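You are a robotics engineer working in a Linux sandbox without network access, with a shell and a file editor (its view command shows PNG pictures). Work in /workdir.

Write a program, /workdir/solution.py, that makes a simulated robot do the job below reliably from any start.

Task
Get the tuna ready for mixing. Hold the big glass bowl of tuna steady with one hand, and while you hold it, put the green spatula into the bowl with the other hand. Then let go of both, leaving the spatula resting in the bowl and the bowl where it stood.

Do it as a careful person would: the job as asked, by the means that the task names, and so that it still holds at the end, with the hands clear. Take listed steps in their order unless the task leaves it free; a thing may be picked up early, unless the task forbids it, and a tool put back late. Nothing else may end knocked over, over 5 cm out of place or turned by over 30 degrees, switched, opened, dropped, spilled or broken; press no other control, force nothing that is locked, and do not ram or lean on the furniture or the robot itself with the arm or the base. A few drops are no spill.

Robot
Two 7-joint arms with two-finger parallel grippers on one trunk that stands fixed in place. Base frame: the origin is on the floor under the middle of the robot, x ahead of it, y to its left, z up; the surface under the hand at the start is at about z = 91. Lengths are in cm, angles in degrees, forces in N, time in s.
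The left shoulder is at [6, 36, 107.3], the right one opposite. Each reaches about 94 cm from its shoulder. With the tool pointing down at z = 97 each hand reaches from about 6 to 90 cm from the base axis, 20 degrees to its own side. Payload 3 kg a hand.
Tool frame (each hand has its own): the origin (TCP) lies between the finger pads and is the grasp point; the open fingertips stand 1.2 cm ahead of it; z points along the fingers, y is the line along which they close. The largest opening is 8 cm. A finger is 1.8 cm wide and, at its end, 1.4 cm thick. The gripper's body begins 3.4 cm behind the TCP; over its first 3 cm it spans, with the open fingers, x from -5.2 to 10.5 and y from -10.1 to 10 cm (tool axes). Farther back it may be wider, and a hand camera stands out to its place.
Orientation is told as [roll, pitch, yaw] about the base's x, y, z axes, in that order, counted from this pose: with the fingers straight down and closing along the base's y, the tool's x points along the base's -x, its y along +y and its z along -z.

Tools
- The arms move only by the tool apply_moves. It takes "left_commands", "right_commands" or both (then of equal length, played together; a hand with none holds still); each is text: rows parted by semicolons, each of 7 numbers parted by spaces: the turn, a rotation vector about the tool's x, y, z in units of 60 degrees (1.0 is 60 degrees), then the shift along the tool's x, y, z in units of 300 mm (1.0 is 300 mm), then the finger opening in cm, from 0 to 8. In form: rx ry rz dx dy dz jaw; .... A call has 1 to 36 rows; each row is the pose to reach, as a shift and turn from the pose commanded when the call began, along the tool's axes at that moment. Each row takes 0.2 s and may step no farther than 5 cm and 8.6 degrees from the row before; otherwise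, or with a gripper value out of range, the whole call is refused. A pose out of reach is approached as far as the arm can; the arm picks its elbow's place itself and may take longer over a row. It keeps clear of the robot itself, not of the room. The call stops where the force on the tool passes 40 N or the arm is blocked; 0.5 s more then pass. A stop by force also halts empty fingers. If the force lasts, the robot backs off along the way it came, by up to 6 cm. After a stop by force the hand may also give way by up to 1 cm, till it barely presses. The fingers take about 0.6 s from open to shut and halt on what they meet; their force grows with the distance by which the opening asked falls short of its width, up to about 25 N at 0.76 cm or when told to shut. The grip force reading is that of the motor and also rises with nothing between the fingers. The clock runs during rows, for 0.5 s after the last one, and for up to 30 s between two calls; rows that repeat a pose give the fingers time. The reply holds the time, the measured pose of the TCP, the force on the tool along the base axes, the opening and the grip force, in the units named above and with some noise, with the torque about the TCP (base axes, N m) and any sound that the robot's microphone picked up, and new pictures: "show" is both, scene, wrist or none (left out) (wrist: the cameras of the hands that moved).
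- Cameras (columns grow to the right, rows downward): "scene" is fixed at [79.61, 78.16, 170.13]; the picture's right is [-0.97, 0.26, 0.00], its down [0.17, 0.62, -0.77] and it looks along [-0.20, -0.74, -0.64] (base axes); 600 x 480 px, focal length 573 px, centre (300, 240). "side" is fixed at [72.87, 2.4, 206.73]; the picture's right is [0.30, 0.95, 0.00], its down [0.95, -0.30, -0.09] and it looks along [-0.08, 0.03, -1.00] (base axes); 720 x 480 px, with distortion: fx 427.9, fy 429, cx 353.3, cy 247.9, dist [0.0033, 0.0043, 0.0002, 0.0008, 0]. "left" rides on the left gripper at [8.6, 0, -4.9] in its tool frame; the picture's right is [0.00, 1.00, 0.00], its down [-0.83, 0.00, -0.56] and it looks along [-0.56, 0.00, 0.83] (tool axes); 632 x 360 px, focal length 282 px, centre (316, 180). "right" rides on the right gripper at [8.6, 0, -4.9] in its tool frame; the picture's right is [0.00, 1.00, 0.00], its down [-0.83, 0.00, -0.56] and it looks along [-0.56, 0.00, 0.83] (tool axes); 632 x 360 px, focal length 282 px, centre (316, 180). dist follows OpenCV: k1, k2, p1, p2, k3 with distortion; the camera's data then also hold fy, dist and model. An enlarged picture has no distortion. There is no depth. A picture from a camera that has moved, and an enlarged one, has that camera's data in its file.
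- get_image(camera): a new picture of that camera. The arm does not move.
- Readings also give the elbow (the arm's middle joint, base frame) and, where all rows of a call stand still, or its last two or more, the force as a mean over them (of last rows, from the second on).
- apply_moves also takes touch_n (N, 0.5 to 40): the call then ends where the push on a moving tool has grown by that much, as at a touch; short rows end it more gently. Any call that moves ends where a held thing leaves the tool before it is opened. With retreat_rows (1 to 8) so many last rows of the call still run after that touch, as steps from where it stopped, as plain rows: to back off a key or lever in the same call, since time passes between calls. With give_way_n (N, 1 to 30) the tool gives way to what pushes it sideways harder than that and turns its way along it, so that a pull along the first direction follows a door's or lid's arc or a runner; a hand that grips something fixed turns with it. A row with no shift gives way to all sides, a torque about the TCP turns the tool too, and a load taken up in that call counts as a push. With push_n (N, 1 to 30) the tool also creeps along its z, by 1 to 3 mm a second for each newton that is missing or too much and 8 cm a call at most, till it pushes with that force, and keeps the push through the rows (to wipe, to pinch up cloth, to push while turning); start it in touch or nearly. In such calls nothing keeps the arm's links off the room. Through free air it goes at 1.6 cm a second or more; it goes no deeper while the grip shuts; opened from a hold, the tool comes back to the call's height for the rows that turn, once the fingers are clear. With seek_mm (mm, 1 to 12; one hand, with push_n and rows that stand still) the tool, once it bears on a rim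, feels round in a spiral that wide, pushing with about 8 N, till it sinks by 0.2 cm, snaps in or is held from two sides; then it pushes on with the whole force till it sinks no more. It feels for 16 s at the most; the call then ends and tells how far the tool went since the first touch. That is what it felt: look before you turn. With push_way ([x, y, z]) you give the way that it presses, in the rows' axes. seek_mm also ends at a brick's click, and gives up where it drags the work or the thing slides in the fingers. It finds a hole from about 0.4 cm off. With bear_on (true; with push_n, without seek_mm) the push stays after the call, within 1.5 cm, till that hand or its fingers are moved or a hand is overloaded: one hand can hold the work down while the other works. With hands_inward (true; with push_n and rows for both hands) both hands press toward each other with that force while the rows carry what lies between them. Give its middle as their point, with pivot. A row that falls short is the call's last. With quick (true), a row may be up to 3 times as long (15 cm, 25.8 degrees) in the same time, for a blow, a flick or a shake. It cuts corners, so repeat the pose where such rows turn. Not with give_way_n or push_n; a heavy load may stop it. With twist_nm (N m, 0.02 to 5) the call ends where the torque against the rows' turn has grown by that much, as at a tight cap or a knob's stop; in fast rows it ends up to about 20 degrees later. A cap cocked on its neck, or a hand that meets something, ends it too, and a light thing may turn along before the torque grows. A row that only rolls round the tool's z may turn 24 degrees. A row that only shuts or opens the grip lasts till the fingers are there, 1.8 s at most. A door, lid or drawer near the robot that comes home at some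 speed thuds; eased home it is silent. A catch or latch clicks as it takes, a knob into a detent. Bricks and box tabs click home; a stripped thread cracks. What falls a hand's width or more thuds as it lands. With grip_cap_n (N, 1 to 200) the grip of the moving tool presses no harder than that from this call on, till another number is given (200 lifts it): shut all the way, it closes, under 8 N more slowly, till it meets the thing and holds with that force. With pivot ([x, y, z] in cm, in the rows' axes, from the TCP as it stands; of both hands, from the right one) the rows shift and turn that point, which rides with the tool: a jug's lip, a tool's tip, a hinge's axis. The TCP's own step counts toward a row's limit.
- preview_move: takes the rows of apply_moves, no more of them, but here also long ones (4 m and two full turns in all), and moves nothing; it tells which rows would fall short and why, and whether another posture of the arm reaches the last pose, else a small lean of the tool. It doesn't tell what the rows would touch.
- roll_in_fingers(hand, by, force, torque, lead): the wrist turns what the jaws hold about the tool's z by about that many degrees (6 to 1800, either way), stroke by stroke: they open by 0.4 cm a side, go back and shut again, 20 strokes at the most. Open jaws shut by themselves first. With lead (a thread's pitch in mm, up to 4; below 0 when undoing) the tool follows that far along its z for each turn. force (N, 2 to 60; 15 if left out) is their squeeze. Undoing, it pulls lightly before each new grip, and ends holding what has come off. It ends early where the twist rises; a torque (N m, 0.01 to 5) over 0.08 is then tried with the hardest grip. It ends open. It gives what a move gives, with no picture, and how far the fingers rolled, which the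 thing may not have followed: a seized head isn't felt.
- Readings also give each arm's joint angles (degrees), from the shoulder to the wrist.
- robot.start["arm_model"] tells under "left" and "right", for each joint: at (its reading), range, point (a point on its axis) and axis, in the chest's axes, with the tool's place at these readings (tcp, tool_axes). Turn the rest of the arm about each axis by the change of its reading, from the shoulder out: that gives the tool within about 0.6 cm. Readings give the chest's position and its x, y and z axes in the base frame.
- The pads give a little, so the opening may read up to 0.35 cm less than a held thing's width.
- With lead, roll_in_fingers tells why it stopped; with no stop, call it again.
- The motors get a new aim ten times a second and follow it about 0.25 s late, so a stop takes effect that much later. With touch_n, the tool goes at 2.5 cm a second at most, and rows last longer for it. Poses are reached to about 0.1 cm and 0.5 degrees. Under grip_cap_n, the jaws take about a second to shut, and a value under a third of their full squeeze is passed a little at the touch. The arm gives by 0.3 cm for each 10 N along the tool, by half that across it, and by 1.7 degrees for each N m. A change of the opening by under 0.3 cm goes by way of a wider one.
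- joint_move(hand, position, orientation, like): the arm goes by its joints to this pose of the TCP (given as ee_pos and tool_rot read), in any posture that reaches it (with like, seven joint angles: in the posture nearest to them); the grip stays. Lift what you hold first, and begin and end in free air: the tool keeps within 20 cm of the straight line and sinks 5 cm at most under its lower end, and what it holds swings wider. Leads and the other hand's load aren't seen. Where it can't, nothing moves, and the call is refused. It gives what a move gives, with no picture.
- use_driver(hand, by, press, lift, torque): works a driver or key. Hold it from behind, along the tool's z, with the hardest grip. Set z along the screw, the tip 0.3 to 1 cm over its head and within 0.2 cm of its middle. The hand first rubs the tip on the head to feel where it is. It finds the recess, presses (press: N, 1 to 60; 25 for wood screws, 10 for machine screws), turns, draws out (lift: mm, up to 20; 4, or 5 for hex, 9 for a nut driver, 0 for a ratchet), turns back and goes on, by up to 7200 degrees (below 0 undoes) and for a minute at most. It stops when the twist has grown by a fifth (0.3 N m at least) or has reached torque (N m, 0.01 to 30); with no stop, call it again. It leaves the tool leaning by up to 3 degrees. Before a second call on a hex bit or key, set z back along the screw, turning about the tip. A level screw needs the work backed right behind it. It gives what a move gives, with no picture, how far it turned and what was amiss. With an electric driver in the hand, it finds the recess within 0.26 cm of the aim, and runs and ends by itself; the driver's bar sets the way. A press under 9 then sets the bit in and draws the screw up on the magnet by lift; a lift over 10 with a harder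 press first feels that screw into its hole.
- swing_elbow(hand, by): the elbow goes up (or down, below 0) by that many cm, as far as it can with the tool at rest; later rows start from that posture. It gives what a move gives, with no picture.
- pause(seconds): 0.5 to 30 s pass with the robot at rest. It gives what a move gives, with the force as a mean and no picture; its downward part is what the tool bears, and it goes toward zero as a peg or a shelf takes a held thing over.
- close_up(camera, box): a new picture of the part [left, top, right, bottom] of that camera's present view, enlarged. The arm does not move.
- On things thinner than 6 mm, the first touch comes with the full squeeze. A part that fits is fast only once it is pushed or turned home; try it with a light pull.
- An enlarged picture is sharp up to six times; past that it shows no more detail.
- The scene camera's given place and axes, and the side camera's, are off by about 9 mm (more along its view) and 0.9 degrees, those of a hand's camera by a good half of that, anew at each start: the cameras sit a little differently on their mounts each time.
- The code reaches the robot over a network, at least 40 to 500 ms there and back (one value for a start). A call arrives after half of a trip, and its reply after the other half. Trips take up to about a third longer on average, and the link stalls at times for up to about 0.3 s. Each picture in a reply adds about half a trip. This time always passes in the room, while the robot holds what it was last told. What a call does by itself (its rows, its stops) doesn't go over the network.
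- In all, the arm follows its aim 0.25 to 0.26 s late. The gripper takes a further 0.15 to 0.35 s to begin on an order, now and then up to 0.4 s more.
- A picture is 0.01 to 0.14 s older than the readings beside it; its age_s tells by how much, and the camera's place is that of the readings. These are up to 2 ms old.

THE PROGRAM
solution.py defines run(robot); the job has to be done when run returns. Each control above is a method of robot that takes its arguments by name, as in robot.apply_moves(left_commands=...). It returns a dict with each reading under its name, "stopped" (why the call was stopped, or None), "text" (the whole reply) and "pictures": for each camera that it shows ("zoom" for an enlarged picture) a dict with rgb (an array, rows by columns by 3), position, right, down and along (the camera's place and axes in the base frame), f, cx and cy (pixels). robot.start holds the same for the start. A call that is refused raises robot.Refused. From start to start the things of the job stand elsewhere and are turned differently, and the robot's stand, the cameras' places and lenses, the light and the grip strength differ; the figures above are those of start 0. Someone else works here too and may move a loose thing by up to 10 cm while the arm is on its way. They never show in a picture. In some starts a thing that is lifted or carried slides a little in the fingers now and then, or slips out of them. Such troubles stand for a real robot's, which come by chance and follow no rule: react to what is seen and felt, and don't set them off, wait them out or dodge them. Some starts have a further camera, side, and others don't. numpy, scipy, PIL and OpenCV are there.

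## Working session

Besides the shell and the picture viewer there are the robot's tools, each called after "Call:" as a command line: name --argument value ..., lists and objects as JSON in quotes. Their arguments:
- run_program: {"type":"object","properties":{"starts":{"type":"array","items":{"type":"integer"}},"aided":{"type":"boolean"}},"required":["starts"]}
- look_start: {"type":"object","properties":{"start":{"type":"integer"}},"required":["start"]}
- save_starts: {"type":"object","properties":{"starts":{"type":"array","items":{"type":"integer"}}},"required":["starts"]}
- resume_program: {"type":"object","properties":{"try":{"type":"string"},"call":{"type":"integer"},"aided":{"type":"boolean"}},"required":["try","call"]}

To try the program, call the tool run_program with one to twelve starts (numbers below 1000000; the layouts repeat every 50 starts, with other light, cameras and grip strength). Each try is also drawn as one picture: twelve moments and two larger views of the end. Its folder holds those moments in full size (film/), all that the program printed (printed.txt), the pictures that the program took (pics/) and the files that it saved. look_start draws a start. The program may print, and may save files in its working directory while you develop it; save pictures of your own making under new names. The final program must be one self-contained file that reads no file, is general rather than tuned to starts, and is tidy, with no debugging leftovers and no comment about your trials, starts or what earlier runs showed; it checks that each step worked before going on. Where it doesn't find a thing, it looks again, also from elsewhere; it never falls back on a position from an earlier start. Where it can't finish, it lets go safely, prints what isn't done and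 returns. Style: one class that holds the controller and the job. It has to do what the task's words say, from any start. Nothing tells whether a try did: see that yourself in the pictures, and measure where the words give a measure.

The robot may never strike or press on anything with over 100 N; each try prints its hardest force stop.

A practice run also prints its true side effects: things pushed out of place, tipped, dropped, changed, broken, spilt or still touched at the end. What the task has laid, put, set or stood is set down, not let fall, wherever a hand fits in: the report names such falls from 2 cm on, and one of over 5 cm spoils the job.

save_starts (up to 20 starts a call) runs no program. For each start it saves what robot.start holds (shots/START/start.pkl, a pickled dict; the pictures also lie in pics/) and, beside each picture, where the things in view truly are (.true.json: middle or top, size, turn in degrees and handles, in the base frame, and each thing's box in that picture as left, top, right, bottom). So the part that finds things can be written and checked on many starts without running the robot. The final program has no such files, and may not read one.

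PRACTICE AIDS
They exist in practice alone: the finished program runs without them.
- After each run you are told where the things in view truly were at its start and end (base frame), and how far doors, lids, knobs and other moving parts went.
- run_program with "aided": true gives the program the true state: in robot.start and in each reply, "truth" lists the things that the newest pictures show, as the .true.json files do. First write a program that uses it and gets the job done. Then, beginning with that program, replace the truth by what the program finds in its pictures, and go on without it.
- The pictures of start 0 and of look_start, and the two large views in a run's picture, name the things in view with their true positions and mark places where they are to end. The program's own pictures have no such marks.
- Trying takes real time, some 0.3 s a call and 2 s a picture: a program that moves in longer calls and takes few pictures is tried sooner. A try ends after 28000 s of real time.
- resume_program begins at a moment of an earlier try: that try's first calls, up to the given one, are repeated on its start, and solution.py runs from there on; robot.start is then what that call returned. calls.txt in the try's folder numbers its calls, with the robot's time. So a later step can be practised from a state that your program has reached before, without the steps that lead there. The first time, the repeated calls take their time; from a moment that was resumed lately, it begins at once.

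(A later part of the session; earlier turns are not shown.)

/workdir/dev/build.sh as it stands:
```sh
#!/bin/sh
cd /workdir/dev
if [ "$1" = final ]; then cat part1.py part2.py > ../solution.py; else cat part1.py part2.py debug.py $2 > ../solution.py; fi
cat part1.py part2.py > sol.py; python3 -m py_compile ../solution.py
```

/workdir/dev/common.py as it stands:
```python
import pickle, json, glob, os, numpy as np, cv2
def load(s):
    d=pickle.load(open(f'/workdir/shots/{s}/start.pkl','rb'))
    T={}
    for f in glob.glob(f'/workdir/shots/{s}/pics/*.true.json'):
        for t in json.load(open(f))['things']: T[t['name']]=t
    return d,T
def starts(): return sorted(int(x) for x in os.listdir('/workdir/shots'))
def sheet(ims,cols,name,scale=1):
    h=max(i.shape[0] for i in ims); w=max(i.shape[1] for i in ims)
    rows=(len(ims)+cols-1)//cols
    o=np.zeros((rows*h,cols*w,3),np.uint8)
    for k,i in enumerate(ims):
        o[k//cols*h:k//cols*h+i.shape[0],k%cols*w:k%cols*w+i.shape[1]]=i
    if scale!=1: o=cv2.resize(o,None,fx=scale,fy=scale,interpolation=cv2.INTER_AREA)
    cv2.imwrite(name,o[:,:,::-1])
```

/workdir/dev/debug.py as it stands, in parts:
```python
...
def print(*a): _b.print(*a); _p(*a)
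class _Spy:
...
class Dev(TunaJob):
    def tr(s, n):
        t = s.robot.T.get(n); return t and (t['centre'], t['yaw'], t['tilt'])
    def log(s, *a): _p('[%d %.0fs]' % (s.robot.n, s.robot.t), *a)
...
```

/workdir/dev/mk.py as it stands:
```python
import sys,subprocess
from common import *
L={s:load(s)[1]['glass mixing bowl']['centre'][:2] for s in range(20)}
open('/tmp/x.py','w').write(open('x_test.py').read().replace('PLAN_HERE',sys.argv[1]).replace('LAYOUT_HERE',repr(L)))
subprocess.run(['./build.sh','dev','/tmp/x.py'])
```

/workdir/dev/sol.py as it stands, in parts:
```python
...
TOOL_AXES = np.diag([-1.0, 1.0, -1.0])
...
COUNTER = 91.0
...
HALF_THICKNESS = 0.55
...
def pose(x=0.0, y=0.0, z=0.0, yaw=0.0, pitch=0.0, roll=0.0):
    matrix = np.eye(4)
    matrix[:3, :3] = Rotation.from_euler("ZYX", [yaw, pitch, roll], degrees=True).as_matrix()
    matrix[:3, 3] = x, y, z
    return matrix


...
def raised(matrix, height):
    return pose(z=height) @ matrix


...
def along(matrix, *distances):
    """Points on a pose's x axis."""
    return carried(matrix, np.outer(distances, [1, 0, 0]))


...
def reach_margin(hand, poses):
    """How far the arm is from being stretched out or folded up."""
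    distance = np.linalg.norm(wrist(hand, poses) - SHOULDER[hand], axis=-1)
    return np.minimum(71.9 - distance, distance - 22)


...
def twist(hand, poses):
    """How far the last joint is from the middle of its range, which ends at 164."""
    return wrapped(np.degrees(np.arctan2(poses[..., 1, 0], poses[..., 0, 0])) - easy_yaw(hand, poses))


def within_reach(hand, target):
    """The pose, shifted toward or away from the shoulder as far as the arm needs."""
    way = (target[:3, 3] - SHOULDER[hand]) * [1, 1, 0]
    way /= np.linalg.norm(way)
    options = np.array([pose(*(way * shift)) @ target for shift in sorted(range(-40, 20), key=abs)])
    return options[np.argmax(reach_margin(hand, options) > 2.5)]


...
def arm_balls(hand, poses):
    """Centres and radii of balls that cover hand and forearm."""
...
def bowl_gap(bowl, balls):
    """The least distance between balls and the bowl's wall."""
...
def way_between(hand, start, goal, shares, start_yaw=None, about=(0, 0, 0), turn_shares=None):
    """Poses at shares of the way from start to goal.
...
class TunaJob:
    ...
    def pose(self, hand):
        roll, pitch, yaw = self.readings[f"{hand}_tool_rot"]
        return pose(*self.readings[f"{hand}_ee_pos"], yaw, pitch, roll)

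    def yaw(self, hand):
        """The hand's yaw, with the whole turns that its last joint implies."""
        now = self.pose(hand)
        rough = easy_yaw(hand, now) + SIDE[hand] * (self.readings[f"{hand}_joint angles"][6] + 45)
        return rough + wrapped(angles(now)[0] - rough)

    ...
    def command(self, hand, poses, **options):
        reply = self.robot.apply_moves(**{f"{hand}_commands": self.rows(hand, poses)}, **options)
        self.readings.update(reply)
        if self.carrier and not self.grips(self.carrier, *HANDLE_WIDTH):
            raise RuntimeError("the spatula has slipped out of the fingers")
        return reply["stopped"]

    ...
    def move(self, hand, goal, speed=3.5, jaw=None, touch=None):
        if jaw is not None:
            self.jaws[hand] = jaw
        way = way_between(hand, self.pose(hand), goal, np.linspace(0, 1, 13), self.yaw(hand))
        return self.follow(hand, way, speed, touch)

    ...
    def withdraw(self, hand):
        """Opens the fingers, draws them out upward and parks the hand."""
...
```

View /workdir/runs/027_start154/film.png

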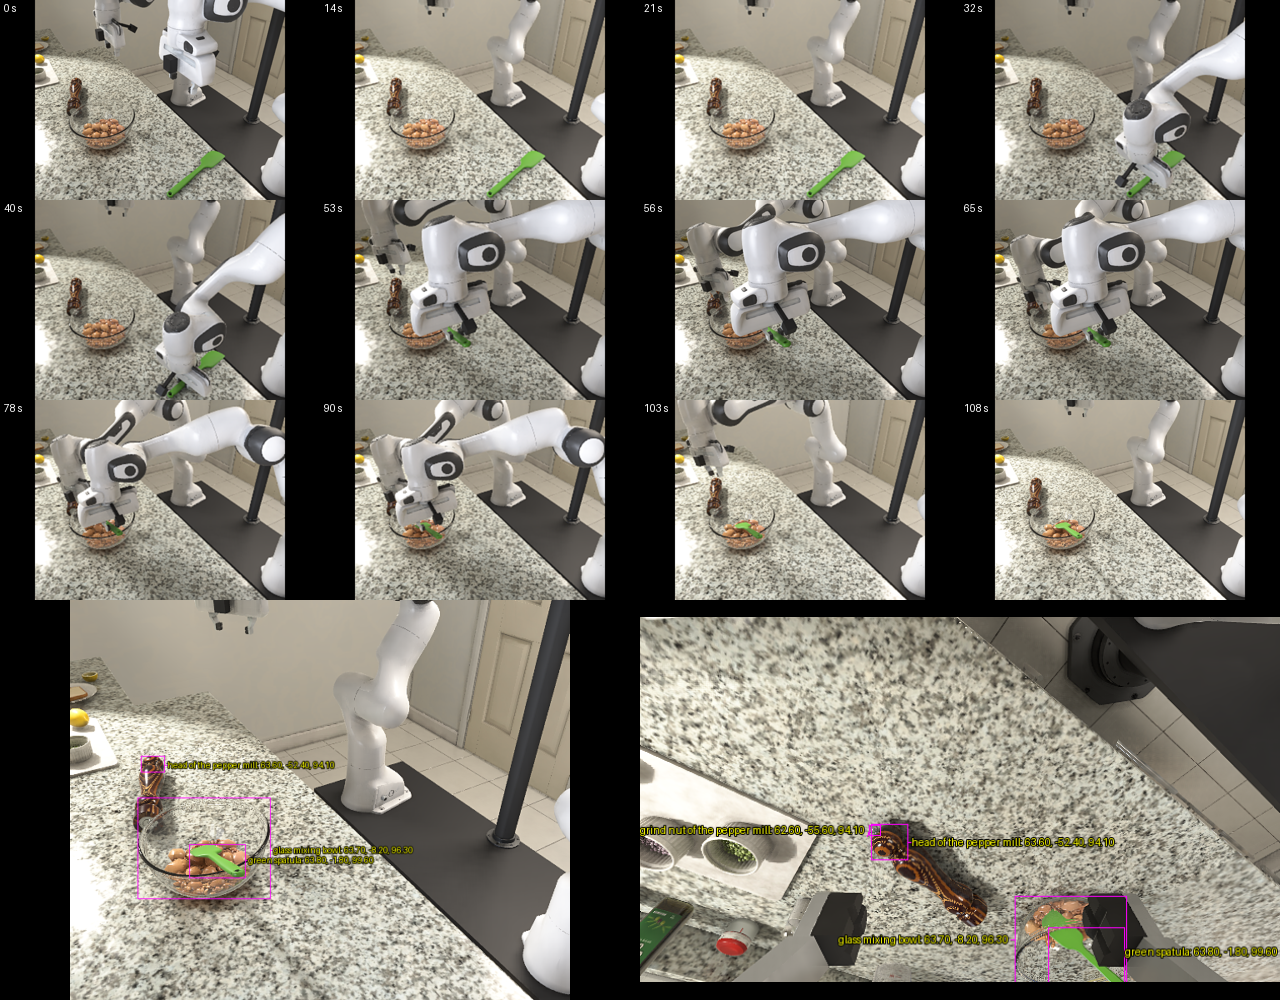

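```bash
cd /workdir/dev; python3 mk.py "{1:['noside'],2:['noside','drop_carry'],6:['noside'],9:['noside','drop_wait'],10:['noside'],11:['noside'],12:['noside','drop_half'],15:['noside','drop_third']}"
```

```text
(no output)
```

Call:
run_program --starts '[151,152,156,159,160,161,162,165]' --aided true

```text
start 151: the program ran to its end; ended at 120 s after 64 calls; force stops 0; side effects: none; picture: runs/028_start151/film.png
truly, at the start (base frame, cm): glass mixing bowl middle [90.1, -14.8, 96.3], turned 97.0 degrees; green spatula middle [40.2, 7.1, 91.5], turned 110.0 degrees; pepper mill middle [72.8, -43.8, 94.1], turned -17.0 degrees
truly, at the end (base frame, cm): glass mixing bowl middle [90.1, -14.8, 96.3], turned 97.0 degrees; green spatula middle [82.8, -10.6, 100.6], turned -30.0 degrees
truly, parts that move: base unit drawer slides from 0 (shut) to 475 (open) mm: 0 at the start, 0 to 0 on the way, 0 at the end; head of the pepper mill turns from 0 (shut) to 360 (open) degrees: 0 at the start, 0 to 0 on the way, 0 at the end; grind nut of the pepper mill turns from 0 (shut) to 270 (open) degrees: 135 at the start, 135 to 135 on the way, 135 at the end
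Done: the spatula rests in the bowl and both hands are clear.

start 152: the program ran to its end; ended at 182 s after 92 calls; force stops 0; side effects: none; picture: runs/028_start152/film.png
truly, at the start (base frame, cm): glass mixing bowl middle [74.3, 3.4, 96.3], turned 11.0 degrees; green spatula middle [38.2, 19.9, 91.5], turned 101.0 degrees; pepper mill middle [67.8, -33.8, 94.1], turned -17.0 degrees; mayonnaise spoon middle [70.0, 42.0, 91.9], turned -82.0 degrees
truly, at the end (base frame, cm): glass mixing bowl middle [74.4, 3.4, 96.3], turned 12.0 degrees; green spatula middle [70.9, -3.0, 99.9], turned 60.0 degrees; grind nut of the pepper mill middle [62.6, -50.6, 94.1], turned to 135.0 degrees (shut 0.0, open 270.0); head of the pepper mill middle [63.6, -47.4, 94.1], turned to 0.0 degrees (shut 0.0, open 360.0)
truly, parts that move: base unit drawer slides from 0 (shut) to 475 (open) mm: 0 at the start, 0 to 0 on the way, 0 at the end; head of the pepper mill turns from 0 (shut) to 360 (open) degrees: 0 at the start, 0 to 0 on the way, 0 at the end; grind nut of the pepper mill turns from 0 (shut) to 270 (open) degrees: 135 at the start, 135 to 135 on the way, 135 at the end; top base unit drawer slides from 0 (shut) to 475 (open) mm: 0 at the start, 0 to 0 on the way, 0 at the end
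Looking again: the spatula has slipped out of the fingers
Done: the spatula rests in the bowl and both hands are clear.

start 156: the program ran to its end; ended at 107 s after 67 calls; force stops 0; side effects: none; picture: runs/028_start156/film.png
truly, at the start (base frame, cm): glass mixing bowl middle [80.3, -4.8, 96.3], turned -76.0 degrees; green spatula middle [37.1, 2.1, 91.5], turned -78.0 degrees; pepper mill middle [67.8, -33.8, 94.1], turned -17.0 degrees; head of the pepper mill middle [63.6, -47.4, 94.1], turned to 0.0 degrees (shut 0.0, open 360.0); grind nut of the pepper mill middle [62.6, -50.6, 94.1], turned to 135.0 degrees (shut 0.0, open 270.0)
truly, at the end (base frame, cm): glass mixing bowl middle [80.3, -4.7, 96.3], turned -77.0 degrees; green spatula middle [75.9, 0.7, 99.8], turned -49.0 degrees; grind nut of the pepper mill middle [62.6, -50.6, 94.1], turned to 135.0 degrees (shut 0.0, open 270.0); head of the pepper mill middle [63.6, -47.4, 94.1], turned to 0.0 degrees (shut 0.0, open 360.0)
truly, parts that move: head of the pepper mill turns from 0 (shut) to 360 (open) degrees: 0 at the start, 0 to 0 on the way, 0 at the end; grind nut of the pepper mill turns from 0 (shut) to 270 (open) degrees: 135 at the start, 135 to 135 on the way, 135 at the end; base unit drawer slides from 0 (shut) to 475 (open) mm: 0 at the start, 0 to 0 on the way, 0 at the end
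Done: the spatula rests in the bowl and both hands are clear.

start 159: the program ran to its end; ended at 381 s after 218 calls; force stops 0; side effects: spatula was dropped, not set down; green spatula was let fall 20 cm into its place; picture: runs/028_start159/film.png
truly, at the start (base frame, cm): glass mixing bowl middle [86.3, -7.6, 96.3], turned 124.0 degrees; green spatula middle [45.0, 0.0, 91.5], turned 80.0 degrees; pepper mill middle [72.8, -38.8, 94.1], turned -17.0 degrees; head of the pepper mill middle [68.6, -52.4, 94.1], turned to 0.0 degrees (shut 0.0, open 360.0); grind nut of the pepper mill middle [67.6, -55.6, 94.1], turned to 135.0 degrees (shut 0.0, open 270.0)
truly, at the end (base frame, cm): glass mixing bowl middle [86.2, -7.5, 96.3], turned 124.0 degrees; green spatula middle [72.0, -29.2, 91.5], turned 70.0 degrees; grind nut of the pepper mill middle [67.4, -55.5, 94.1], turned to 135.0 degrees (shut 0.0, open 270.0)
truly, parts that move: head of the pepper mill turns from 0 (shut) to 360 (open) degrees: 0 at the start, 0 to 0 on the way, -0 at the end; grind nut of the pepper mill turns from 0 (shut) to 270 (open) degrees: 135 at the start, 135 to 135 on the way, 135 at the end; base unit drawer slides from 0 (shut) to 475 (open) mm: 0 at the start, 0 to 0 on the way, 0 at the end
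Looking again: the spatula has slipped out of the fingers
Looking again: the right hand met something on its way
Looking again: the right hand met something on its way
Looking again: the right hand met something on its way
Looking again: the right hand met something on its way
Looking again: the right hand met something on its way
Looking again: the right hand met something on its way
Looking again: the right hand met something on its way
Looking again: the right hand met something on its way
Looking again: the right hand met something on its way
Looking again: the right hand met something on its way
Looking again: the right hand met something on its way
Looking again: the right hand met something on its way
Looking again: the right hand met something on its way
Looking again: the right hand met something on its way
Looking again: the right hand met something on its way
Not done: the spatula hasn't been set down in the bowl.

start 160: the program ran to its end; ended at 105 s after 62 calls; force stops 0; side effects: none; picture: runs/028_start160/film.png
truly, at the start (base frame, cm): glass mixing bowl middle [76.5, -7.0, 96.3], turned 75.0 degrees; green spatula middle [35.3, -3.2, 91.5], turned 96.0 degrees; pepper mill middle [67.8, -43.8, 94.1], turned -17.0 degrees; mayonnaise spoon middle [70.0, 32.0, 91.9], turned -82.0 degrees; head of the pepper mill middle [63.6, -57.4, 94.1], turned to 0.0 degrees (shut 0.0, open 360.0)
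truly, at the end (base frame, cm): glass mixing bowl middle [76.6, -7.0, 96.3], turned 76.0 degrees; green spatula middle [76.8, -13.9, 99.8], turned 91.0 degrees; grind nut of the pepper mill middle [62.6, -60.6, 94.1], turned to 135.0 degrees (shut 0.0, open 270.0); head of the pepper mill middle [63.6, -57.4, 94.1], turned to 0.0 degrees (shut 0.0, open 360.0)
truly, parts that move: head of the pepper mill turns from 0 (shut) to 360 (open) degrees: 0 at the start, 0 to 0 on the way, 0 at the end; grind nut of the pepper mill turns from 0 (shut) to 270 (open) degrees: 135 at the start, 135 to 135 on the way, 135 at the end; base unit drawer slides from 0 (shut) to 475 (open) mm: 0 at the start, 0 to 0 on the way, 0 at the end
Done: the spatula rests in the bowl and both hands are clear.

start 161: the program ran to its end; ended at 102 s after 62 calls; force stops 0; side effects: none; picture: runs/028_start161/film.png
truly, at the start (base frame, cm): glass mixing bowl middle [82.7, 2.2, 96.3], turned 25.0 degrees; green spatula middle [37.9, 24.1, 91.5], turned -58.0 degrees; pepper mill middle [67.8, -33.8, 94.1], turned -17.0 degrees; mayonnaise spoon middle [70.0, 42.0, 91.9], turned -82.0 degrees
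truly, at the end (base frame, cm): glass mixing bowl middle [82.7, 2.2, 96.3], turned 25.0 degrees; green spatula middle [76.3, -1.7, 99.9], turned 31.0 degrees; grind nut of the pepper mill middle [62.6, -50.6, 94.1], turned to 135.0 degrees (shut 0.0, open 270.0); head of the pepper mill middle [63.6, -47.4, 94.1], turned to 0.0 degrees (shut 0.0, open 360.0)
truly, parts that move: base unit drawer slides from 0 (shut) to 475 (open) mm: 0 at the start, 0 to 0 on the way, 0 at the end; head of the pepper mill turns from 0 (shut) to 360 (open) degrees: 0 at the start, 0 to 0 on the way, 0 at the end; grind nut of the pepper mill turns from 0 (shut) to 270 (open) degrees: 135 at the start, 135 to 135 on the way, 135 at the end
Done: the spatula rests in the bowl and both hands are clear.

start 162: the program ran to its end; ended at 280 s after 137 calls; force stops 0; side effects: none; picture: runs/028_start162/film.png
truly, at the start (base frame, cm): glass mixing bowl middle [84.0, -0.1, 96.3], turned -49.0 degrees; green spatula middle [49.8, 19.7, 91.5], turned 131.0 degrees
truly, at the end (base frame, cm): glass mixing bowl middle [84.2, -0.2, 96.3], turned -48.0 degrees; green spatula middle [78.8, -4.8, 99.8], turned 40.0 degrees; grind nut of the pepper mill middle [67.6, -55.6, 94.1], turned to 135.0 degrees (shut 0.0, open 270.0)
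truly, parts that move: head of the pepper mill turns from 0 (shut) to 360 (open) degrees: 0 at the start, 0 to 0 on the way, 0 at the end; grind nut of the pepper mill turns from 0 (shut) to 270 (open) degrees: 135 at the start, 135 to 135 on the way, 135 at the end; base unit drawer slides from 0 (shut) to 475 (open) mm: 0 at the start, 0 to 0 on the way, 0 at the end
Looking again: the spatula has slipped out of the fingers
Looking again: the spatula has slipped out of the fingers
Done: the spatula rests in the bowl and both hands are clear.

start 165: the program ran to its end; ended at 251 s after 161 calls; force stops 0; side effects: none; picture: runs/028_start165/film.png
truly, at the start (base frame, cm): glass mixing bowl middle [86.5, 2.3, 96.3], turned -29.0 degrees; green spatula middle [51.5, 12.2, 91.5], turned -166.0 degrees; pepper mill middle [72.8, -38.8, 94.1], turned -17.0 degrees; mayonnaise spoon middle [75.0, 37.0, 91.9], turned -82.0 degrees; head of the pepper mill middle [68.6, -52.4, 94.1], turned to 0.0 degrees (shut 0.0, open 360.0); tub of fresh mayonnaise middle [87.0, 30.0, 95.1], turned -90.0 degrees; grind nut of the pepper mill middle [67.6, -55.6, 94.1], turned to 135.0 degrees (shut 0.0, open 270.0)
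truly, at the end (base frame, cm): glass mixing bowl middle [86.7, 2.4, 96.3], turned -30.0 degrees; green spatula middle [81.2, 6.7, 100.0], turned -41.0 degrees
truly, parts that move: head of the pepper mill turns from 0 (shut) to 360 (open) degrees: 0 at the start, 0 to 0 on the way, 0 at the end; grind nut of the pepper mill turns from 0 (shut) to 270 (open) degrees: 135 at the start, 135 to 135 on the way, 135 at the end; base unit drawer slides from 0 (shut) to 475 (open) mm: 0 at the start, 0 to 0 on the way, 0 at the end; top base unit drawer slides from 0 (shut) to 475 (open) mm: 0 at the start, 0 to 0 on the way, 0 at the end; kitchen scale tare button slides from 0 (shut) to 2 (open) mm: -0 at the start, -0 to -0 on the way, -0 at the end; second base unit drawer slides from 0 (shut) to 475 (open) mm: 0 at the start, 0 to 0 on the way, 0 at the end
Looking again: the spatula has slipped out of the fingers
Looking again: the spatula is no longer where it was seen
Looking again: the spatula is no longer where it was seen
Looking again: the spatula has slipped out of the fingers
Looking again: the spatula is no longer where it was seen
Done: the spatula rests in the bowl and both hands are clear.
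```

```bash
cd /workdir; cat runs/028_start159/log.txt | cut -c1-260 | sed -n 1,70p
```

```text
INJECT noside
[0 0s] survey bowl [86.38 -7.56] ([86.3, -7.6, 96.3], 124.0, 0) spat [45.15  0.15 91.55 79.95  0.    0.  ] ([45.0, 0.0, 91.5], 80.0, 0)
[1 0s] option ('right', 20.3, (10, 0)) 3.8
[5 10s] spat [45.24 -0.06 91.55 80.04  0.    0.  ] ([45.0, 0.0, 91.5], 80.0, 0) agreed 1.00
[9 15s] spat [45.25 -0.05 91.55 79.99  0.    0.  ] ([45.0, 0.0, 91.5], 80.0, 0) agreed 1.00
[12 20s] spat [45.26 -0.06 91.55 80.01  0.    0.  ] ([45.0, 0.0, 91.5], 80.0, 0) agreed 0.99
[13 23s] jaws 0 right [44.2  -6.36 92.39 79.7  -9.8  -0.  ] w 2.04 28.4 F [-0.6, -0.3, -0.6] M [0.0, -0.02, -0.03] [24.2, 0.6, 13.1, 144.7, 13.8, 28.1, -54.4]
[15 24s] grip [-6.4   0.23  0.82 -1.4  -9.43  0.03] spat [45.43 -0.09 93.47 81.11 -0.28  0.06] ([45.2, 0.0, 93.4], 82.0, 1) agreed 1.00
[17 27s] grip [-6.44  0.22  0.85 -1.41 -9.98  0.  ] spat [ 45.41  -0.05 104.07  81.13   0.28   0.1 ] ([45.2, 0.0, 104.1], 81.0, 1) agreed 1.00
[19 31s] hold left [140   0   0] spat [ 68.93 -28.54 112.28  49.92  11.88   0.19]
[22 36s] bowl [86.26 -7.31] ([86.3, -7.6, 96.3], 124.0, 0)
[25 39s] bowl [86.26 -7.31] ([86.3, -7.6, 96.3], 124.0, 0)
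[28 43s] bowl [86.26 -7.37] ([86.3, -7.6, 96.3], 124.0, 0)
[30 49s] jaws 0 left [  77.05    0.29  101.03 -130.3     0.1    14.4 ] w 0.57 16.3 F [1.3, -0.9, 1.8] M [-0.13, -0.21, -0.1] [35.2, 42.7, -13.7, 69.3, 15.4, 55.6, -111.4]
INJECT drop_wait
Looking again: the spatula has slipped out of the fingers
[37 59s] survey bowl [86.26 -7.37] ([86.2, -7.5, 96.3], 124.0, 0) spat [ 72.06 -28.89  91.55  69.56   0.     0.  ] ([72.0, -29.2, 91.5], 70.0, 0)
[42 72s] option ('right', 20.3, (20, 0)) 7.8
[45 78s] spat [ 72.12 -29.14  91.55  70.12   0.     0.  ] ([72.0, -29.2, 91.5], 70.0, 0) agreed 1.00
[47 83s] met right [ 69.98 -35.2   97.92  70.4  -19.9   -0.4 ] w 5.99 0.7 F [-0.1, 0.3, 1.6] M [-0.03, -0.07, 0.0] goal [ 69.96 -35.11  96.5   70.12 -20.    -0.  ]
Looking again: the right hand met something on its way
[53 91s] survey bowl [86.25 -7.37] ([86.2, -7.5, 96.3], 124.0, 0) spat [ 72.11 -29.05  91.55  69.96   0.     0.  ] ([72.0, -29.2, 91.5], 70.0, 0)
[54 91s] option ('right', 23.6, (10, 0)) 11.9
[57 98s] spat [ 72.15 -29.19  91.55  70.12   0.     0.  ] ([72.0, -29.2, 91.5], 70.0, 0) agreed 1.00
[59 104s] met right [ 68.94 -38.32  97.63  70.1   -9.8   -0.1 ] w 5.98 0.3 F [0.0, -0.3, -0.1] M [-0.02, -0.03, 0.03] goal [ 68.87 -38.27  96.4   70.12 -10.     0.  ]
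Looking again: the right hand met something on its way
[65 112s] survey bowl [86.25 -7.38] ([86.2, -7.5, 96.3], 124.0, 0) spat [ 72.1  -29.11  91.55  69.72   0.     0.  ] ([72.0, -29.2, 91.5], 70.0, 0)
[66 112s] option ('right', 20.3, (10, 0)) 19.7
[69 119s] spat [ 72.13 -29.25  91.55  70.08   0.     0.  ] ([72.0, -29.2, 91.5], 70.0, 0) agreed 1.00
[71 125s] met right [ 69.96 -35.3   97.77  69.9   -9.9   -0.2 ] w 5.98 0.0 F [-0.2, 1.0, 0.5] M [-0.02, -0.07, 0.01] goal [ 69.97 -35.22  96.4   70.08 -10.     0.  ]
Looking again: the right hand met something on its way
[77 132s] survey bowl [86.25 -7.38] ([86.2, -7.5, 96.3], 124.0, 0) spat [ 72.11 -29.1   91.55  69.86   0.     0.  ] ([72.0, -29.2, 91.5], 70.0, 0)
[78 132s] option ('right', 23.6, (20, 0)) 23.0
[81 139s] spat [ 72.12 -29.24  91.55  70.13   0.     0.  ] ([72.0, -29.2, 91.5], 70.0, 0) agreed 1.00
[83 144s] met right [ 68.85 -38.31  97.69  70.4  -19.8   -0.3 ] w 5.98 0.7 F [0.0, 0.9, 0.4] M [0.02, -0.04, -0.01] goal [ 68.84 -38.31  96.5   70.13 -20.    -0.  ]
Looking again: the right hand met something on its way
[89 152s] survey bowl [86.25 -7.38] ([86.2, -7.5, 96.3], 124.0, 0) spat [ 72.15 -28.96  91.55  70.02   0.     0.  ] ([72.0, -29.2, 91.5], 70.0, 0)
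[90 152s] option ('right', 16, (10, 0)) 24.0
[93 159s] spat [ 72.14 -29.17  91.55  70.18   0.     0.  ] ([72.0, -29.2, 91.5], 70.0, 0) agreed 1.00
[95 164s] met right [ 71.48 -31.15  98.45  70.4  -10.1   -0.1 ] w 5.99 0.0 F [-0.5, 0.2, 1.0] M [-0.02, -0.07, 0.0] goal [ 71.45 -31.1   96.4   70.18 -10.    -0.  ]
Looking again: the right hand met something on its way
[101 172s] survey bowl [86.25 -7.38] ([86.2, -7.5, 96.3], 124.0, 0) spat [ 72.09 -29.04  91.55  69.79   0.     0.  ] ([72.0, -29.2, 91.5], 70.0, 0)
[102 172s] option ('right', 12, (10, 0)) 25.0
[105 179s] spat [ 72.14 -29.16  91.55  70.11   0.     0.  ] ([72.0, -29.2, 91.5], 70.0, 0) agreed 1.00
[107 184s] met right [ 72.76 -27.34  98.55  69.9   -9.9   -0.2 ] w 6.0 0.2 F [-0.3, 0.2, 1.2] M [-0.01, -0.01, 0.0] goal [ 72.8  -27.33  96.4   70.11 -10.    -0.  ]
Looking again: the right hand met something on its way
[113 192s] survey bowl [86.25 -7.38] ([86.2, -7.5, 96.3], 124.0, 0) spat [ 72.14 -28.99  91.55  69.92   0.     0.  ] ([72.0, -29.2, 91.5], 70.0, 0)
[114 192s] option ('right', 20.3, (20, 0)) 29.8
[117 200s] spat [ 72.16 -29.17  91.55  70.07   0.     0.  ] ([72.0, -29.2, 91.5], 70.0, 0) agreed 1.00
[119 206s] met right [ 70.03 -35.17  97.93  69.8  -20.    -0.1 ] w 5.99 0.1 F [0.1, -0.8, 0.7] M [-0.03, 0.01, -0.01] goal [ 70.   -35.14  96.5   70.07 -20.     0.  ]
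Looking again: the right hand met something on its way
[125 213s] survey bowl [86.25 -7.38] ([86.2, -7.5, 96.3], 124.0, 0) spat [ 72.12 -29.15  91.55  69.92   0.     0.  ] ([72.0, -29.2, 91.5], 70.0, 0)
[126 213s] option ('right', 23.6, (10, 0)) 33.9
[129 220s] spat [ 72.17 -29.2   91.55  70.11   0.     0.  ] ([72.0, -29.2, 91.5], 70.0, 0) agreed 1.00
[131 226s] met right [ 68.98 -38.16  97.64  70.2   -9.9   -0.1 ] w 5.98 0.1 F [-0.4, 0.4, -0.3] M [0.0, 0.01, -0.01] goal [ 68.89 -38.27  96.4   70.11 -10.    -0.  ]
Looking again: the right hand met something on its way
[137 234s] survey bowl [86.25 -7.38] ([86.2, -7.5, 96.3], 124.0, 0) spat [ 72.18 -28.95  91.55  69.82   0.     0.  ] ([72.0, -29.2, 91.5], 70.0, 0)
[138 234s] option ('right', 16, (0, 0)) 34.6
[141 242s] spat [ 72.14 -29.14  91.55  70.14   0.     0.  ] ([72.0, -29.2, 91.5], 70.0, 0) agreed 1.00
[143 247s] met right [ 71.6  -31.18  98.38  70.1   -0.1   -0.2 ] w 6.02 0.5 F [0.4, 0.1, 0.3] M [-0.01, -0.05, -0.02] goal [ 71.45 -31.07  96.26  70.14   0.     0.  ]
Looking again: the right hand met something on its way
[149 254s] survey bowl [86.25 -7.37] ([86.2, -7.5, 96.3], 124.0, 0) spat [ 72.15 -29.02  91.55  69.91   0.     0.  ] ([72.0, -29.2, 91.5], 70.0, 0)
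[150 254s] option ('right', 12, (0, 0)) 35.6
[153 262s] spat [ 72.13 -29.18  91.55  70.05   0.     0.  ] ([72.0, -29.2, 91.5], 70.0, 0) agreed 1.00
[155 268s] met right [ 72.93 -27.35  98.4   70.    -0.1   -0.3 ] w 6.01 0.0 F [-0.3, 0.5, 0.4] M [-0.01, -0.01, -0.06] goal [ 72.79 -27.34  96.26  70.05   0.     0.  ]
Looking again: the right hand met something on its way
[161 276s] survey bowl [86.31 -7.37] ([86.2, -7.5, 96.3], 124.0, 0) spat [ 72.17 -28.97  91.55  69.81   0.     0.  ] ([72.0, -29.2, 91.5], 70.0, 0)
[162 276s] option ('right', 20.3, (0, 0)) 40.9
[165 283s] spat [ 72.21 -29.02  91.55  70.08   0.     0.  ] ([72.0, -29.2, 91.5], 70.0, 0) agreed 1.00
[167 289s] met right [ 69.86 -35.14  97.91  69.9    0.3   -0.2 ] w 6.0 0.0 F [-0.3, 0.4, 0.3] M [0.0, -0.06, -0.05] goal [ 70.04 -34.99  96.26  70.08   0.     0.  ]
```

View /workdir/runs/028_start159/film.png

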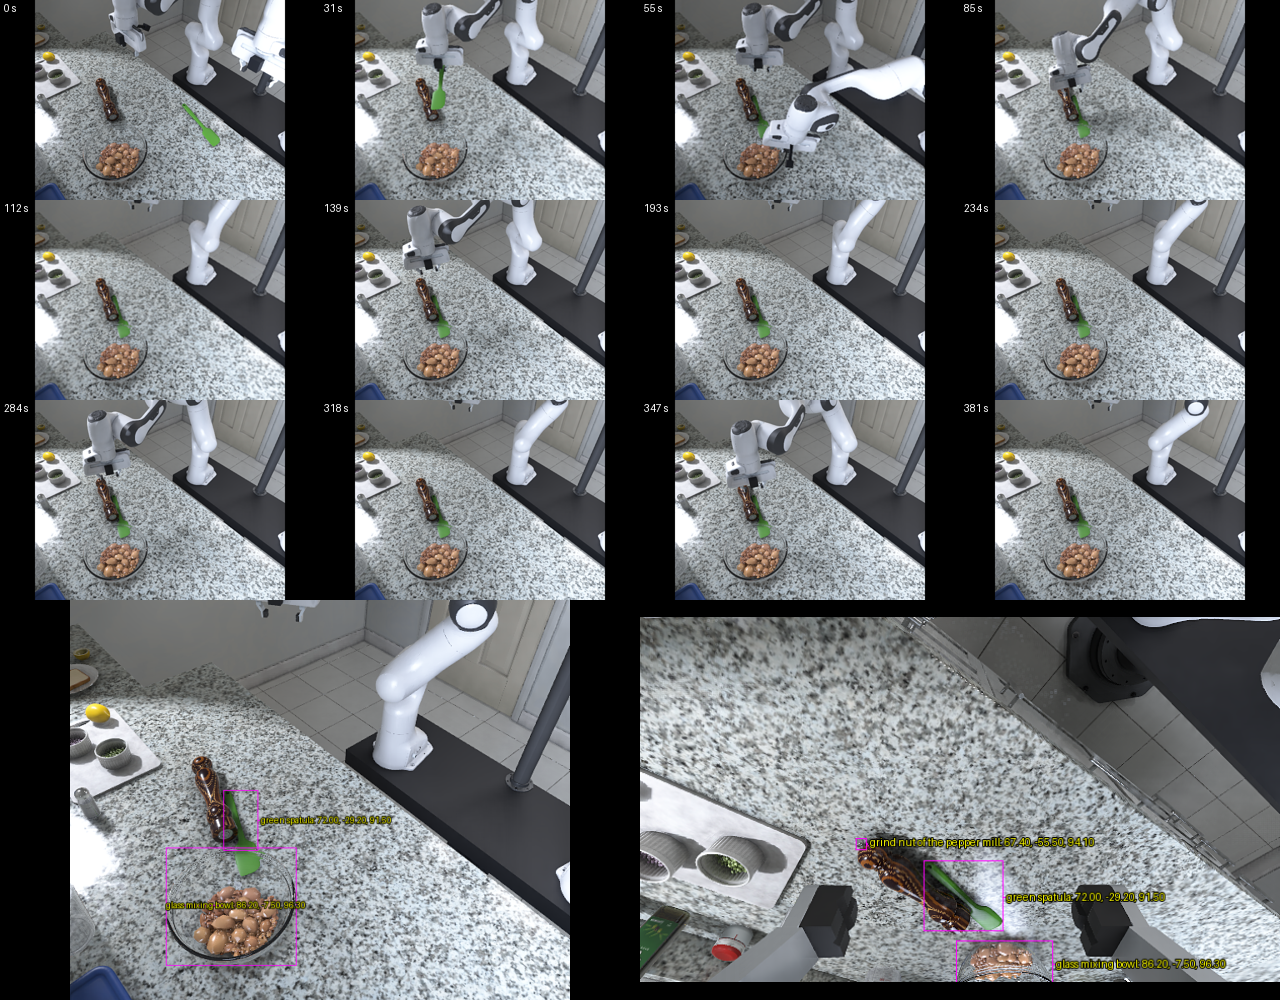

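```bash
cd /workdir; python3 - <<'EOF'
import glob,re
for f in sorted(glob.glob('runs/*/log.txt')):
    L=open(f).read().split('\n')
    for i,l in enumerate(L):
        if 'slipped out' in l and l.startswith('Looking'):
            prev=[x for x in L[max(0,i-4):i] if x.strip()]
            if any('INJECT drop' in x for x in prev[-3:]): continue
            last=[x for x in L[:i] if x.startswith('[')][-1]
            jaws=[x for x in L[:i] if ' jaws 0 ' in x and 'before' not in x]
            nxt=[x for x in L[i:] if 'survey' in x][:1]
            bef=[x for x in L[:i] if 'survey' in x][-1:]
            g=lambda s: re.findall(r'\(\[.*?\)',s)[-1] if s and re.findall(r'\(\[.*?\)',s) else ''
            print(f[5:-8],'| last:',last[:22],'| grip',jaws[-1][:22] if jaws else '','| from',g(bef[0]) if bef else '','to',g(nxt[0]) if nxt else '', nxt[0][:10] if nxt else '')
EOF
ls runs/*/log.txt | wc -l
```

```text
008_start7 | last: [16 26s] grip [  -8.15 | grip [14 25s] jaws 0 right  | from ([55.9, -11.8, 91.5], -157.0, 0) to ([56.0, -11.7, 91.5], -157.0, 0) [25 39s] s
008_start7 | last: [38 65s] jaws 0 right  | grip [38 65s] jaws 0 right  | from ([56.0, -11.7, 91.5], -157.0, 0) to ([56.1, -11.7, 91.5], -156.0, 0) [47 78s] s
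013_start5 | last: [17 25s] grip [ -8.24  | grip [15 24s] jaws 0 right  | from ([47.8, 3.5, 91.5], 67.0, 0) to ([46.0, 1.5, 91.5], 58.0, 0) [26 38s] s
013_start5 | last: [42 62s] grip [ -8.43  | grip [40 61s] jaws 0 right  | from ([46.0, 1.5, 91.5], 58.0, 0) to ([45.4, 0.4, 91.5], 58.0, 0) [51 76s] s
015_start53 | last: [34 40s] grip [-9.08 - | grip [32 39s] jaws 0 left [ | from ([47.1, 34.6, 91.5], -42.0, 0) to ([47.1, 35.0, 91.5], -46.0, 0) [43 49s] s
015_start53 | last: [61 70s] grip [ -8.48  | grip [57 67s] jaws 0 left [ | from ([47.1, 35.0, 91.5], -46.0, 0) to ([58.5, 33.0, 91.5], -77.0, 0) [71 80s] s
017_start54 | last: [33 51s] before jaws 0 | grip [31 49s] jaws 0 right  | from ([43.0, 25.4, 91.5], -166.0, 0) to ([67.9, 40.5, 92.0], -125.0, 14) [39 58s] s
017_start56 | last: [15 28s] jaws 0 left [ | grip [15 28s] jaws 0 left [ | from ([37.1, 2.1, 91.5], -78.0, 0) to ([36.8, 2.3, 91.5], -78.0, 0) [24 41s] s
017_start56 | last: [40 72s] grip [ -9.07  | grip [38 70s] jaws 0 left [ | from ([36.8, 2.3, 91.5], -78.0, 0) to ([36.4, 3.7, 91.5], -79.0, 0) [49 86s] s
017_start56 | last: [63 115s] jaws 0 left  | grip [63 115s] jaws 0 left  | from ([36.4, 3.7, 91.5], -79.0, 0) to ([36.4, 3.9, 91.5], -80.0, 0) [72 128s] 
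017_start56 | last: [86 158s] jaws 0 left  | grip [86 158s] jaws 0 left  | from ([36.4, 3.9, 91.5], -80.0, 0) to ([36.3, 3.9, 91.5], -80.0, 0) [95 171s] 
017_start56 | last: [109 200s] jaws 0 left | grip [109 200s] jaws 0 left | from ([36.3, 3.9, 91.5], -80.0, 0) to ([36.3, 4.0, 91.5], -80.0, 0) [118 213s]
022_start19 | last: [17 25s] grip [ -6.22  | grip [15 24s] jaws 0 right  | from ([53.0, 36.5, 91.5], 97.0, 0) to ([52.7, 35.6, 91.5], 103.0, 0) [27 41s] s
022_start19 | last: [45 68s] grip [ -6.35  | grip [41 64s] jaws 0 left [ | from ([52.7, 35.6, 91.5], 103.0, 0) to ([54.7, 20.4, 91.5], 34.0, 0) [55 81s] s
022_start7 | last: [15 26s] jaws 0 right  | grip [15 26s] jaws 0 right  | from ([55.9, -11.8, 91.5], -157.0, 0) to ([56.0, -11.7, 91.5], -156.0, 0) [24 38s] s
024_start100 | last: [33 46s] before jaws 0 | grip [31 45s] jaws 0 left [ | from ([50.7, 21.4, 91.5], 63.0, 0) to ([57.7, -47.9, 91.5], 43.0, 0) [39 53s] s
024_start100 | last: [59 83s] grip [ -6.14  | grip [55 80s] jaws 0 right  | from ([57.7, -47.9, 91.5], 43.0, 0) to ([57.6, -53.7, 91.5], 96.0, 180) [66 92s] s
024_start104 | last: [20 35s] grip [ -6.21  | grip [16 31s] jaws 0 left [ | from ([43.0, 25.4, 91.5], -166.0, 0) to ([49.0, 24.2, 91.5], -145.0, 0) [30 47s] s
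024_start104 | last: [46 75s] grip [ -6.24  | grip [44 74s] jaws 0 left [ | from ([49.0, 24.2, 91.5], -145.0, 0) to ([49.1, 24.7, 91.5], -141.0, 0) [55 87s] s
024_start112 | last: [17 27s] grip [ -6.19  | grip [13 24s] jaws 0 right  | from ([49.8, 19.7, 91.5], 131.0, 0) to ([56.9, -3.0, 91.5], 143.0, 0) [26 40s] s
024_start115 | last: [38 51s] before jaws 0 | grip [36 49s] jaws 0 right  | from ([51.5, 12.2, 91.5], -166.0, 0) to ([51.8, 41.0, 91.5], -29.0, 0) [45 58s] s
026_start111 | last: [13 22s] jaws 0 right  | grip [13 22s] jaws 0 right  | from ([37.9, 24.1, 91.5], -58.0, 0) to ([38.0, 24.3, 91.5], -59.0, 0) [22 35s] s
026_start150 | last: [15 23s] grip [ -6.41  | grip [13 22s] jaws 0 right  | from ([50.7, 21.4, 91.5], 63.0, 0) to ([50.7, 21.1, 91.5], 64.0, 0) [23 37s] s
026_start164 | last: [18 28s] grip [ -6.4   | grip [14 25s] jaws 0 left [ | from ([59.2, 35.3, 91.5], -164.0, 0) to ([62.0, 29.7, 91.5], -137.0, 0) [27 40s] s
028_start162 | last: [68 146s] jaws 0 right | grip [68 146s] jaws 0 right | from ([70.7, -10.9, 98.9], 42.0, 33) to ([70.9, -10.5, 99.0], 41.0, 34) [76 159s] 
028_start165 | last: [84 130s] grip [-6.71  | grip [80 129s] jaws 0 left  | from ([75.2, 16.9, 98.3], -52.0, 30) to ([76.3, 16.1, 98.8], -55.0, 33) [92 142s] 
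98
```

```bash
cd /workdir; cut -c1-220 runs/028_start165/log.txt | grep -v -e ' bowl \[.*) *$' | sed -n 1,60p
```

```text
INJECT noside
[0 0s] missing spatula ['scene', 'right', 'left']
[8 15s] option ('left', 20.3, (10, 0)) 3.6
[11 22s] spat [  51.46   12.2    91.55 -165.79    0.      0.  ] ([51.5, 12.2, 91.5], -166.0, 0) agreed 1.00
[15 27s] spat [  51.61   12.2    91.55 -165.76    0.      0.  ] ([51.5, 12.2, 91.5], -166.0, 0) agreed 1.00
[18 32s] spat [  51.57   12.15   91.55 -165.69    0.      0.  ] ([51.5, 12.2, 91.5], -166.0, 0) agreed 0.98
[19 34s] jaws 0 left [  57.76   13.77   92.55 -165.4   -10.     -0.1 ] w 1.99 42.9 F [-0.8, 0.6, 0.2] M [-0.01, -0.01, 0.04] [30.8, 17.5, -9.4, 116.8, 10.6, 54.7, -150.6]
[21 35s] grip [ -6.41   0.02   1.03   0.32 -10.13  -0.07] spat [  51.57   12.18   93.34 -165.72    0.23   -0.03] ([51.5, 12.2, 93.3], -166.0, 1) agreed 1.00
[23 38s] grip [ -6.38   0.02   1.04   0.16 -10.22  -0.12] spat [  51.61   12.14  104.13 -165.62   -0.07    0.22] ([51.6, 12.2, 104.1], -166.0, 1) agreed 1.00
[25 43s] hold right [-130  180    0] spat [ 68.43  23.64 111.31 -50.33   7.93   0.2 ]
[36 61s] jaws 0 right [ 78.85  -6.78 100.91 140.6    0.1  -14.2 ] w 0.53 22.4 F [-3.8, 0.0, -0.2] M [0.03, -0.22, 0.37] [23.1, 40.5, -3.7, 71.6, 11.3, 56.0, -125.4]
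INJECT drop_third
[39 61s] grip [ -6.48   0.08   1.12  -0.07 -13.28  -0.5 ] spat [ 68.38  23.65 110.87 -50.01  11.08   0.53] ([68.4, 23.7, 110.9], -50.0, 11) agreed 1.00
Looking again: the spatula has slipped out of the fingers
[54 89s] option ('left', 20.3, (10, 0)) 9.9
[57 94s] spat [ 73.4   19.08  97.19 -50.59 -25.71 163.52] ([75.2, 16.9, 98.3], -52.0, 30) agreed 1.00
Looking again: the spatula is no longer where it was seen
[62 99s] option ('left', 20.3, (0, 0)) 11.8
[65 106s] spat [ 73.85  18.71  96.93 -51.68 -29.66  -0.6 ] ([75.2, 16.9, 98.3], -52.0, 30) agreed 1.00
Looking again: the spatula is no longer where it was seen
[70 110s] option ('left', 20.3, (10, 0)) 9.9
[73 117s] spat [ 75.18  17.01  98.41 -52.57 -30.73   5.64] ([75.2, 16.9, 98.3], -52.0, 30) agreed 1.00
[78 123s] spat [ 75.2   17.07  98.24 -52.35 -30.87   1.56] ([75.2, 16.9, 98.3], -52.0, 30) agreed 1.00
[80 129s] jaws 0 left [ 71.59  21.7   95.22 -52.3  -40.7   -0.4 ] w 2.01 43.1 F [0.3, 0.1, 0.3] M [0.0, 0.02, 0.0] [18.0, 22.0, -8.1, 113.7, 70.3, 30.6, -99.9]
[84 130s] grip [-6.71 -0.08  0.37  0.4  -9.84 -0.34] spat [ 75.16  16.96 100.4  -52.78 -30.76   0.19] ([75.1, 16.9, 100.4], -52.0, 30) agreed 1.00
Looking again: the spatula has slipped out of the fingers
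[93 142s] option ('left', 20.3, (0, 0)) 11.8
[96 149s] spat [ 75.07  17.96  97.39 -54.87 -31.9  169.7 ] ([76.3, 16.1, 98.8], -55.0, 33) agreed 1.00
Looking again: the spatula is no longer where it was seen
[101 154s] option ('left', 20.3, (0, 0)) 11.8
[104 162s] spat [ 74.54  18.76  96.71 -55.45 -31.45   8.77] ([76.3, 16.1, 98.8], -55.0, 33) agreed 0.91
[109 167s] spat [ 74.88  18.3   97.02 -55.07 -32.69   3.48] ([76.3, 16.1, 98.8], -55.0, 33) agreed 1.00
[111 173s] jaws 0 left [ 71.59  22.98  93.81 -55.2  -32.7   -0.4 ] w 2.13 42.7 F [-0.3, -0.4, -0.4] M [0.03, 0.01, 0.02] [2.1, 23.4, 7.8, 113.4, 47.0, 28.3, -85.8]
[115 176s] grip [-6.29 -0.08  0.57 -0.78  0.65 -0.36] spat [ 71.32  23.27  98.77 -54.27 -33.35  -0.55] ([72.8, 20.8, 100.7], -55.0, 32) agreed 1.00
[117 179s] grip [-6.21 -0.08  0.63 -1.07  1.99 -0.38] spat [ 71.34  23.45 111.19 -53.89 -34.58  -0.76] ([72.8, 20.9, 113.1], -55.0, 32) agreed 1.00
[119 182s] hold right [-130  180    0] spat [ 65.38  20.19 111.12 -39.91   8.12  -0.07]
[130 200s] jaws 0 right [ 79.08  -6.79 100.98 140.9    0.2  -14.1 ] w 0.53 20.8 F [-1.5, 0.7, 0.0] M [0.06, -0.15, 0.37] [24.1, 41.1, -5.3, 70.5, 12.5, 56.7, -126.2]
[133 200s] grip [-7.55 -0.09  0.41 -0.24 -1.59 -0.25] spat [ 66.27  19.3  110.73 -40.76  11.59  -0.3 ] ([67.8, 17.7, 110.6], -41.0, 11) agreed 0.90
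[139 211s] grip [-9.63 -0.11  0.38  0.14  0.15  0.99] spat [ 82.08   6.12 104.11 -40.73   6.35  -1.31] ([82.0, 6.0, 104.1], -41.0, 8) agreed 1.00
[140 214s] before jaws 0 {'force': 3, 'rows': 10} left [ 74.48  12.53 104.3  -40.     7.9    0.8 ] w 2.13 42.9 F [0.0, 0.8, -0.9] M [0.05, 0.02, -0.01]
[142 216s]    true ([81.1, 6.7, 100.0], -41.0, 24)
[143 218s] before jaws 5.0 {} left [ 74.47  12.49 104.29 -39.9    8.2    1.3 ] w 2.24 4.3 F [0.5, -0.5, 0.1] M [0.03, 0.0, 0.01]
[145 220s]    true ([81.1, 6.7, 100.0], -41.0, 24)
[150 230s]    true ([81.2, 6.7, 100.0], -41.0, 24)
[156 239s] missing spatula ['scene', 'right', 'left']
Done: the spatula rests in the bowl and both hands are clear.
cpu 30.7 lowest elbow [32.3, 27.3, 124.76]
```

```bash
cd /workdir/dev; sed -n 36,46p ../runs/028_start159/calls.txt | cut -c1-150; cat > /tmp/x_drag.py <<'EOF'

def run(robot):
    robot.start.setdefault('pictures', {})
    spy=_Spy(robot)
    j=Dev(spy); j.mounts={c:np.zeros(6) for c in ('scene','left','right')}
    hand='right'
    S=pose(72.0,-29.2,91.55,70)
    def truth(tag):
        spy.get_image(camera='scene'); print(tag,j.tr('green spatula'),*j.hand(hand))
    t=within_reach(hand,pose(*along(S,8.5)[0][:2],COUNTER+1.2+0.7,-20))
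    print(t[:3,3])
    j.move(hand,raised(t,20),jaw=0)
    j.move(hand,raised(t,8),speed=2)
    print(j.move(hand,raised(t,-1),speed=.5,touch=3)); truth('touched')
    now=j.pose(hand)
    way=way_between(hand,now,pose(-10,3)@now,np.linspace(0,1,16)[1:],j.yaw(hand))
    print(j.command(hand,way,push_n=6)); truth('dragged')
    j.withdraw(hand); truth('end')
EOF
./build.sh dev /tmp/x_drag.py
```

```text
36 59.4 s get_image
37 59.7 s get_image
38 63.2 s apply_moves
39 65.1 s apply_moves
40 67.2 s apply_moves
41 72.2 s apply_moves
42 74.0 s preview_move
43 77.7 s apply_moves
44 77.9 s get_image
45 78.2 s get_image
46 80.7 s apply_moves
```

Call:
resume_program --try "028_start159" --call 41 --aided true

```text
start 159: the program ran to its end; ended at 96 s after 11 calls; force stops 0; side effects: spatula was dropped, not set down; green spatula was let fall 20 cm into its place; picture: runs/029_start159/film.png
truly, at the start (base frame, cm): glass mixing bowl middle [86.3, -7.6, 96.3], turned 124.0 degrees; green spatula middle [45.0, 0.0, 91.5], turned 80.0 degrees; pepper mill middle [72.8, -38.8, 94.1], turned -17.0 degrees; head of the pepper mill middle [68.6, -52.4, 94.1], turned to 0.0 degrees (shut 0.0, open 360.0); grind nut of the pepper mill middle [67.6, -55.6, 94.1], turned to 135.0 degrees (shut 0.0, open 270.0)
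truly, at the end (base frame, cm): glass mixing bowl middle [86.5, -8.8, 96.3], turned 109.0 degrees; green spatula middle [72.0, -29.2, 91.5], turned 70.0 degrees; grind nut of the pepper mill middle [67.6, -55.6, 94.1], turned to 135.0 degrees (shut 0.0, open 270.0)
truly, parts that move: head of the pepper mill turns from 0 (shut) to 360 (open) degrees: 0 at the start, 0 to 0 on the way, 0 at the end; grind nut of the pepper mill turns from 0 (shut) to 270 (open) degrees: 135 at the start, 135 to 135 on the way, 135 at the end
[ 74.91 -21.21  92.9 ]
False
touched ([72.0, -29.2, 91.5], 70.0, 0) right [ 74.88 -21.21  98.16 -20.1    0.1    0.3 ] w 0.0 21.3 F [-1.1, -0.8, 0.9] M [0.14, -0.11, 0.03]
None
dragged ([72.0, -29.2, 91.5], 70.0, 0) right [ 64.76 -18.26  96.03 -19.7    0.1    0.  ] w 0.0 21.5 F [-0.4, -1.1, 0.2] M [0.02, -0.01, 0.03]
end ([72.0, -29.2, 91.5], 70.0, 0) right [ 35.84 -56.08 125.93  35.1   -0.2    0.  ] w 7.98 0.1 F [-1.2, -0.9, -0.2] M [-0.03, -0.02, 0.02]
```

```bash
cd /workdir/dev; cat > /tmp/x_drag.py <<'EOF'

def run(robot):
    robot.start.setdefault('pictures', {})
    spy=_Spy(robot)
    j=Dev(spy); j.mounts={c:np.zeros(6) for c in ('scene','left','right')}
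    hand='right'
    S=pose(72.0,-29.2,91.55,70)
    def truth(tag):
        spy.get_image(camera='scene'); print(tag,j.tr('green spatula'),*j.hand(hand))
    frame=S@pose(x=-6,z=HALF_THICKNESS,yaw=90)
    t=frame@pose(pitch=30)@pose(x=-.9,z=1.2)
    print(t[:3,3],twist(hand,t),reach_margin(hand,t),bowl_gap(np.array([86.3,-7.5]),arm_balls(hand,t)))
    j.move(hand,raised(t,20),jaw=0)
    j.move(hand,t@pose(z=8),speed=2)
    print(j.move(hand,t@pose(z=-.7),speed=.5,touch=3)); truth('touched')
    now=j.pose(hand)
    way=way_between(hand,now,pose(*(10*frame[:3,0]))@now,np.linspace(0,1,16)[1:],j.yaw(hand))
    down=TOOL_AXES@now[:3,:3].T@[0,0,-1]
    print(j.command(hand,way,push_n=6,push_way=list(map(float,down)))); truth('dragged')
    j.withdraw(hand); truth('end')
EOF
./build.sh dev /tmp/x_drag.py
```

```text
(no output)
```

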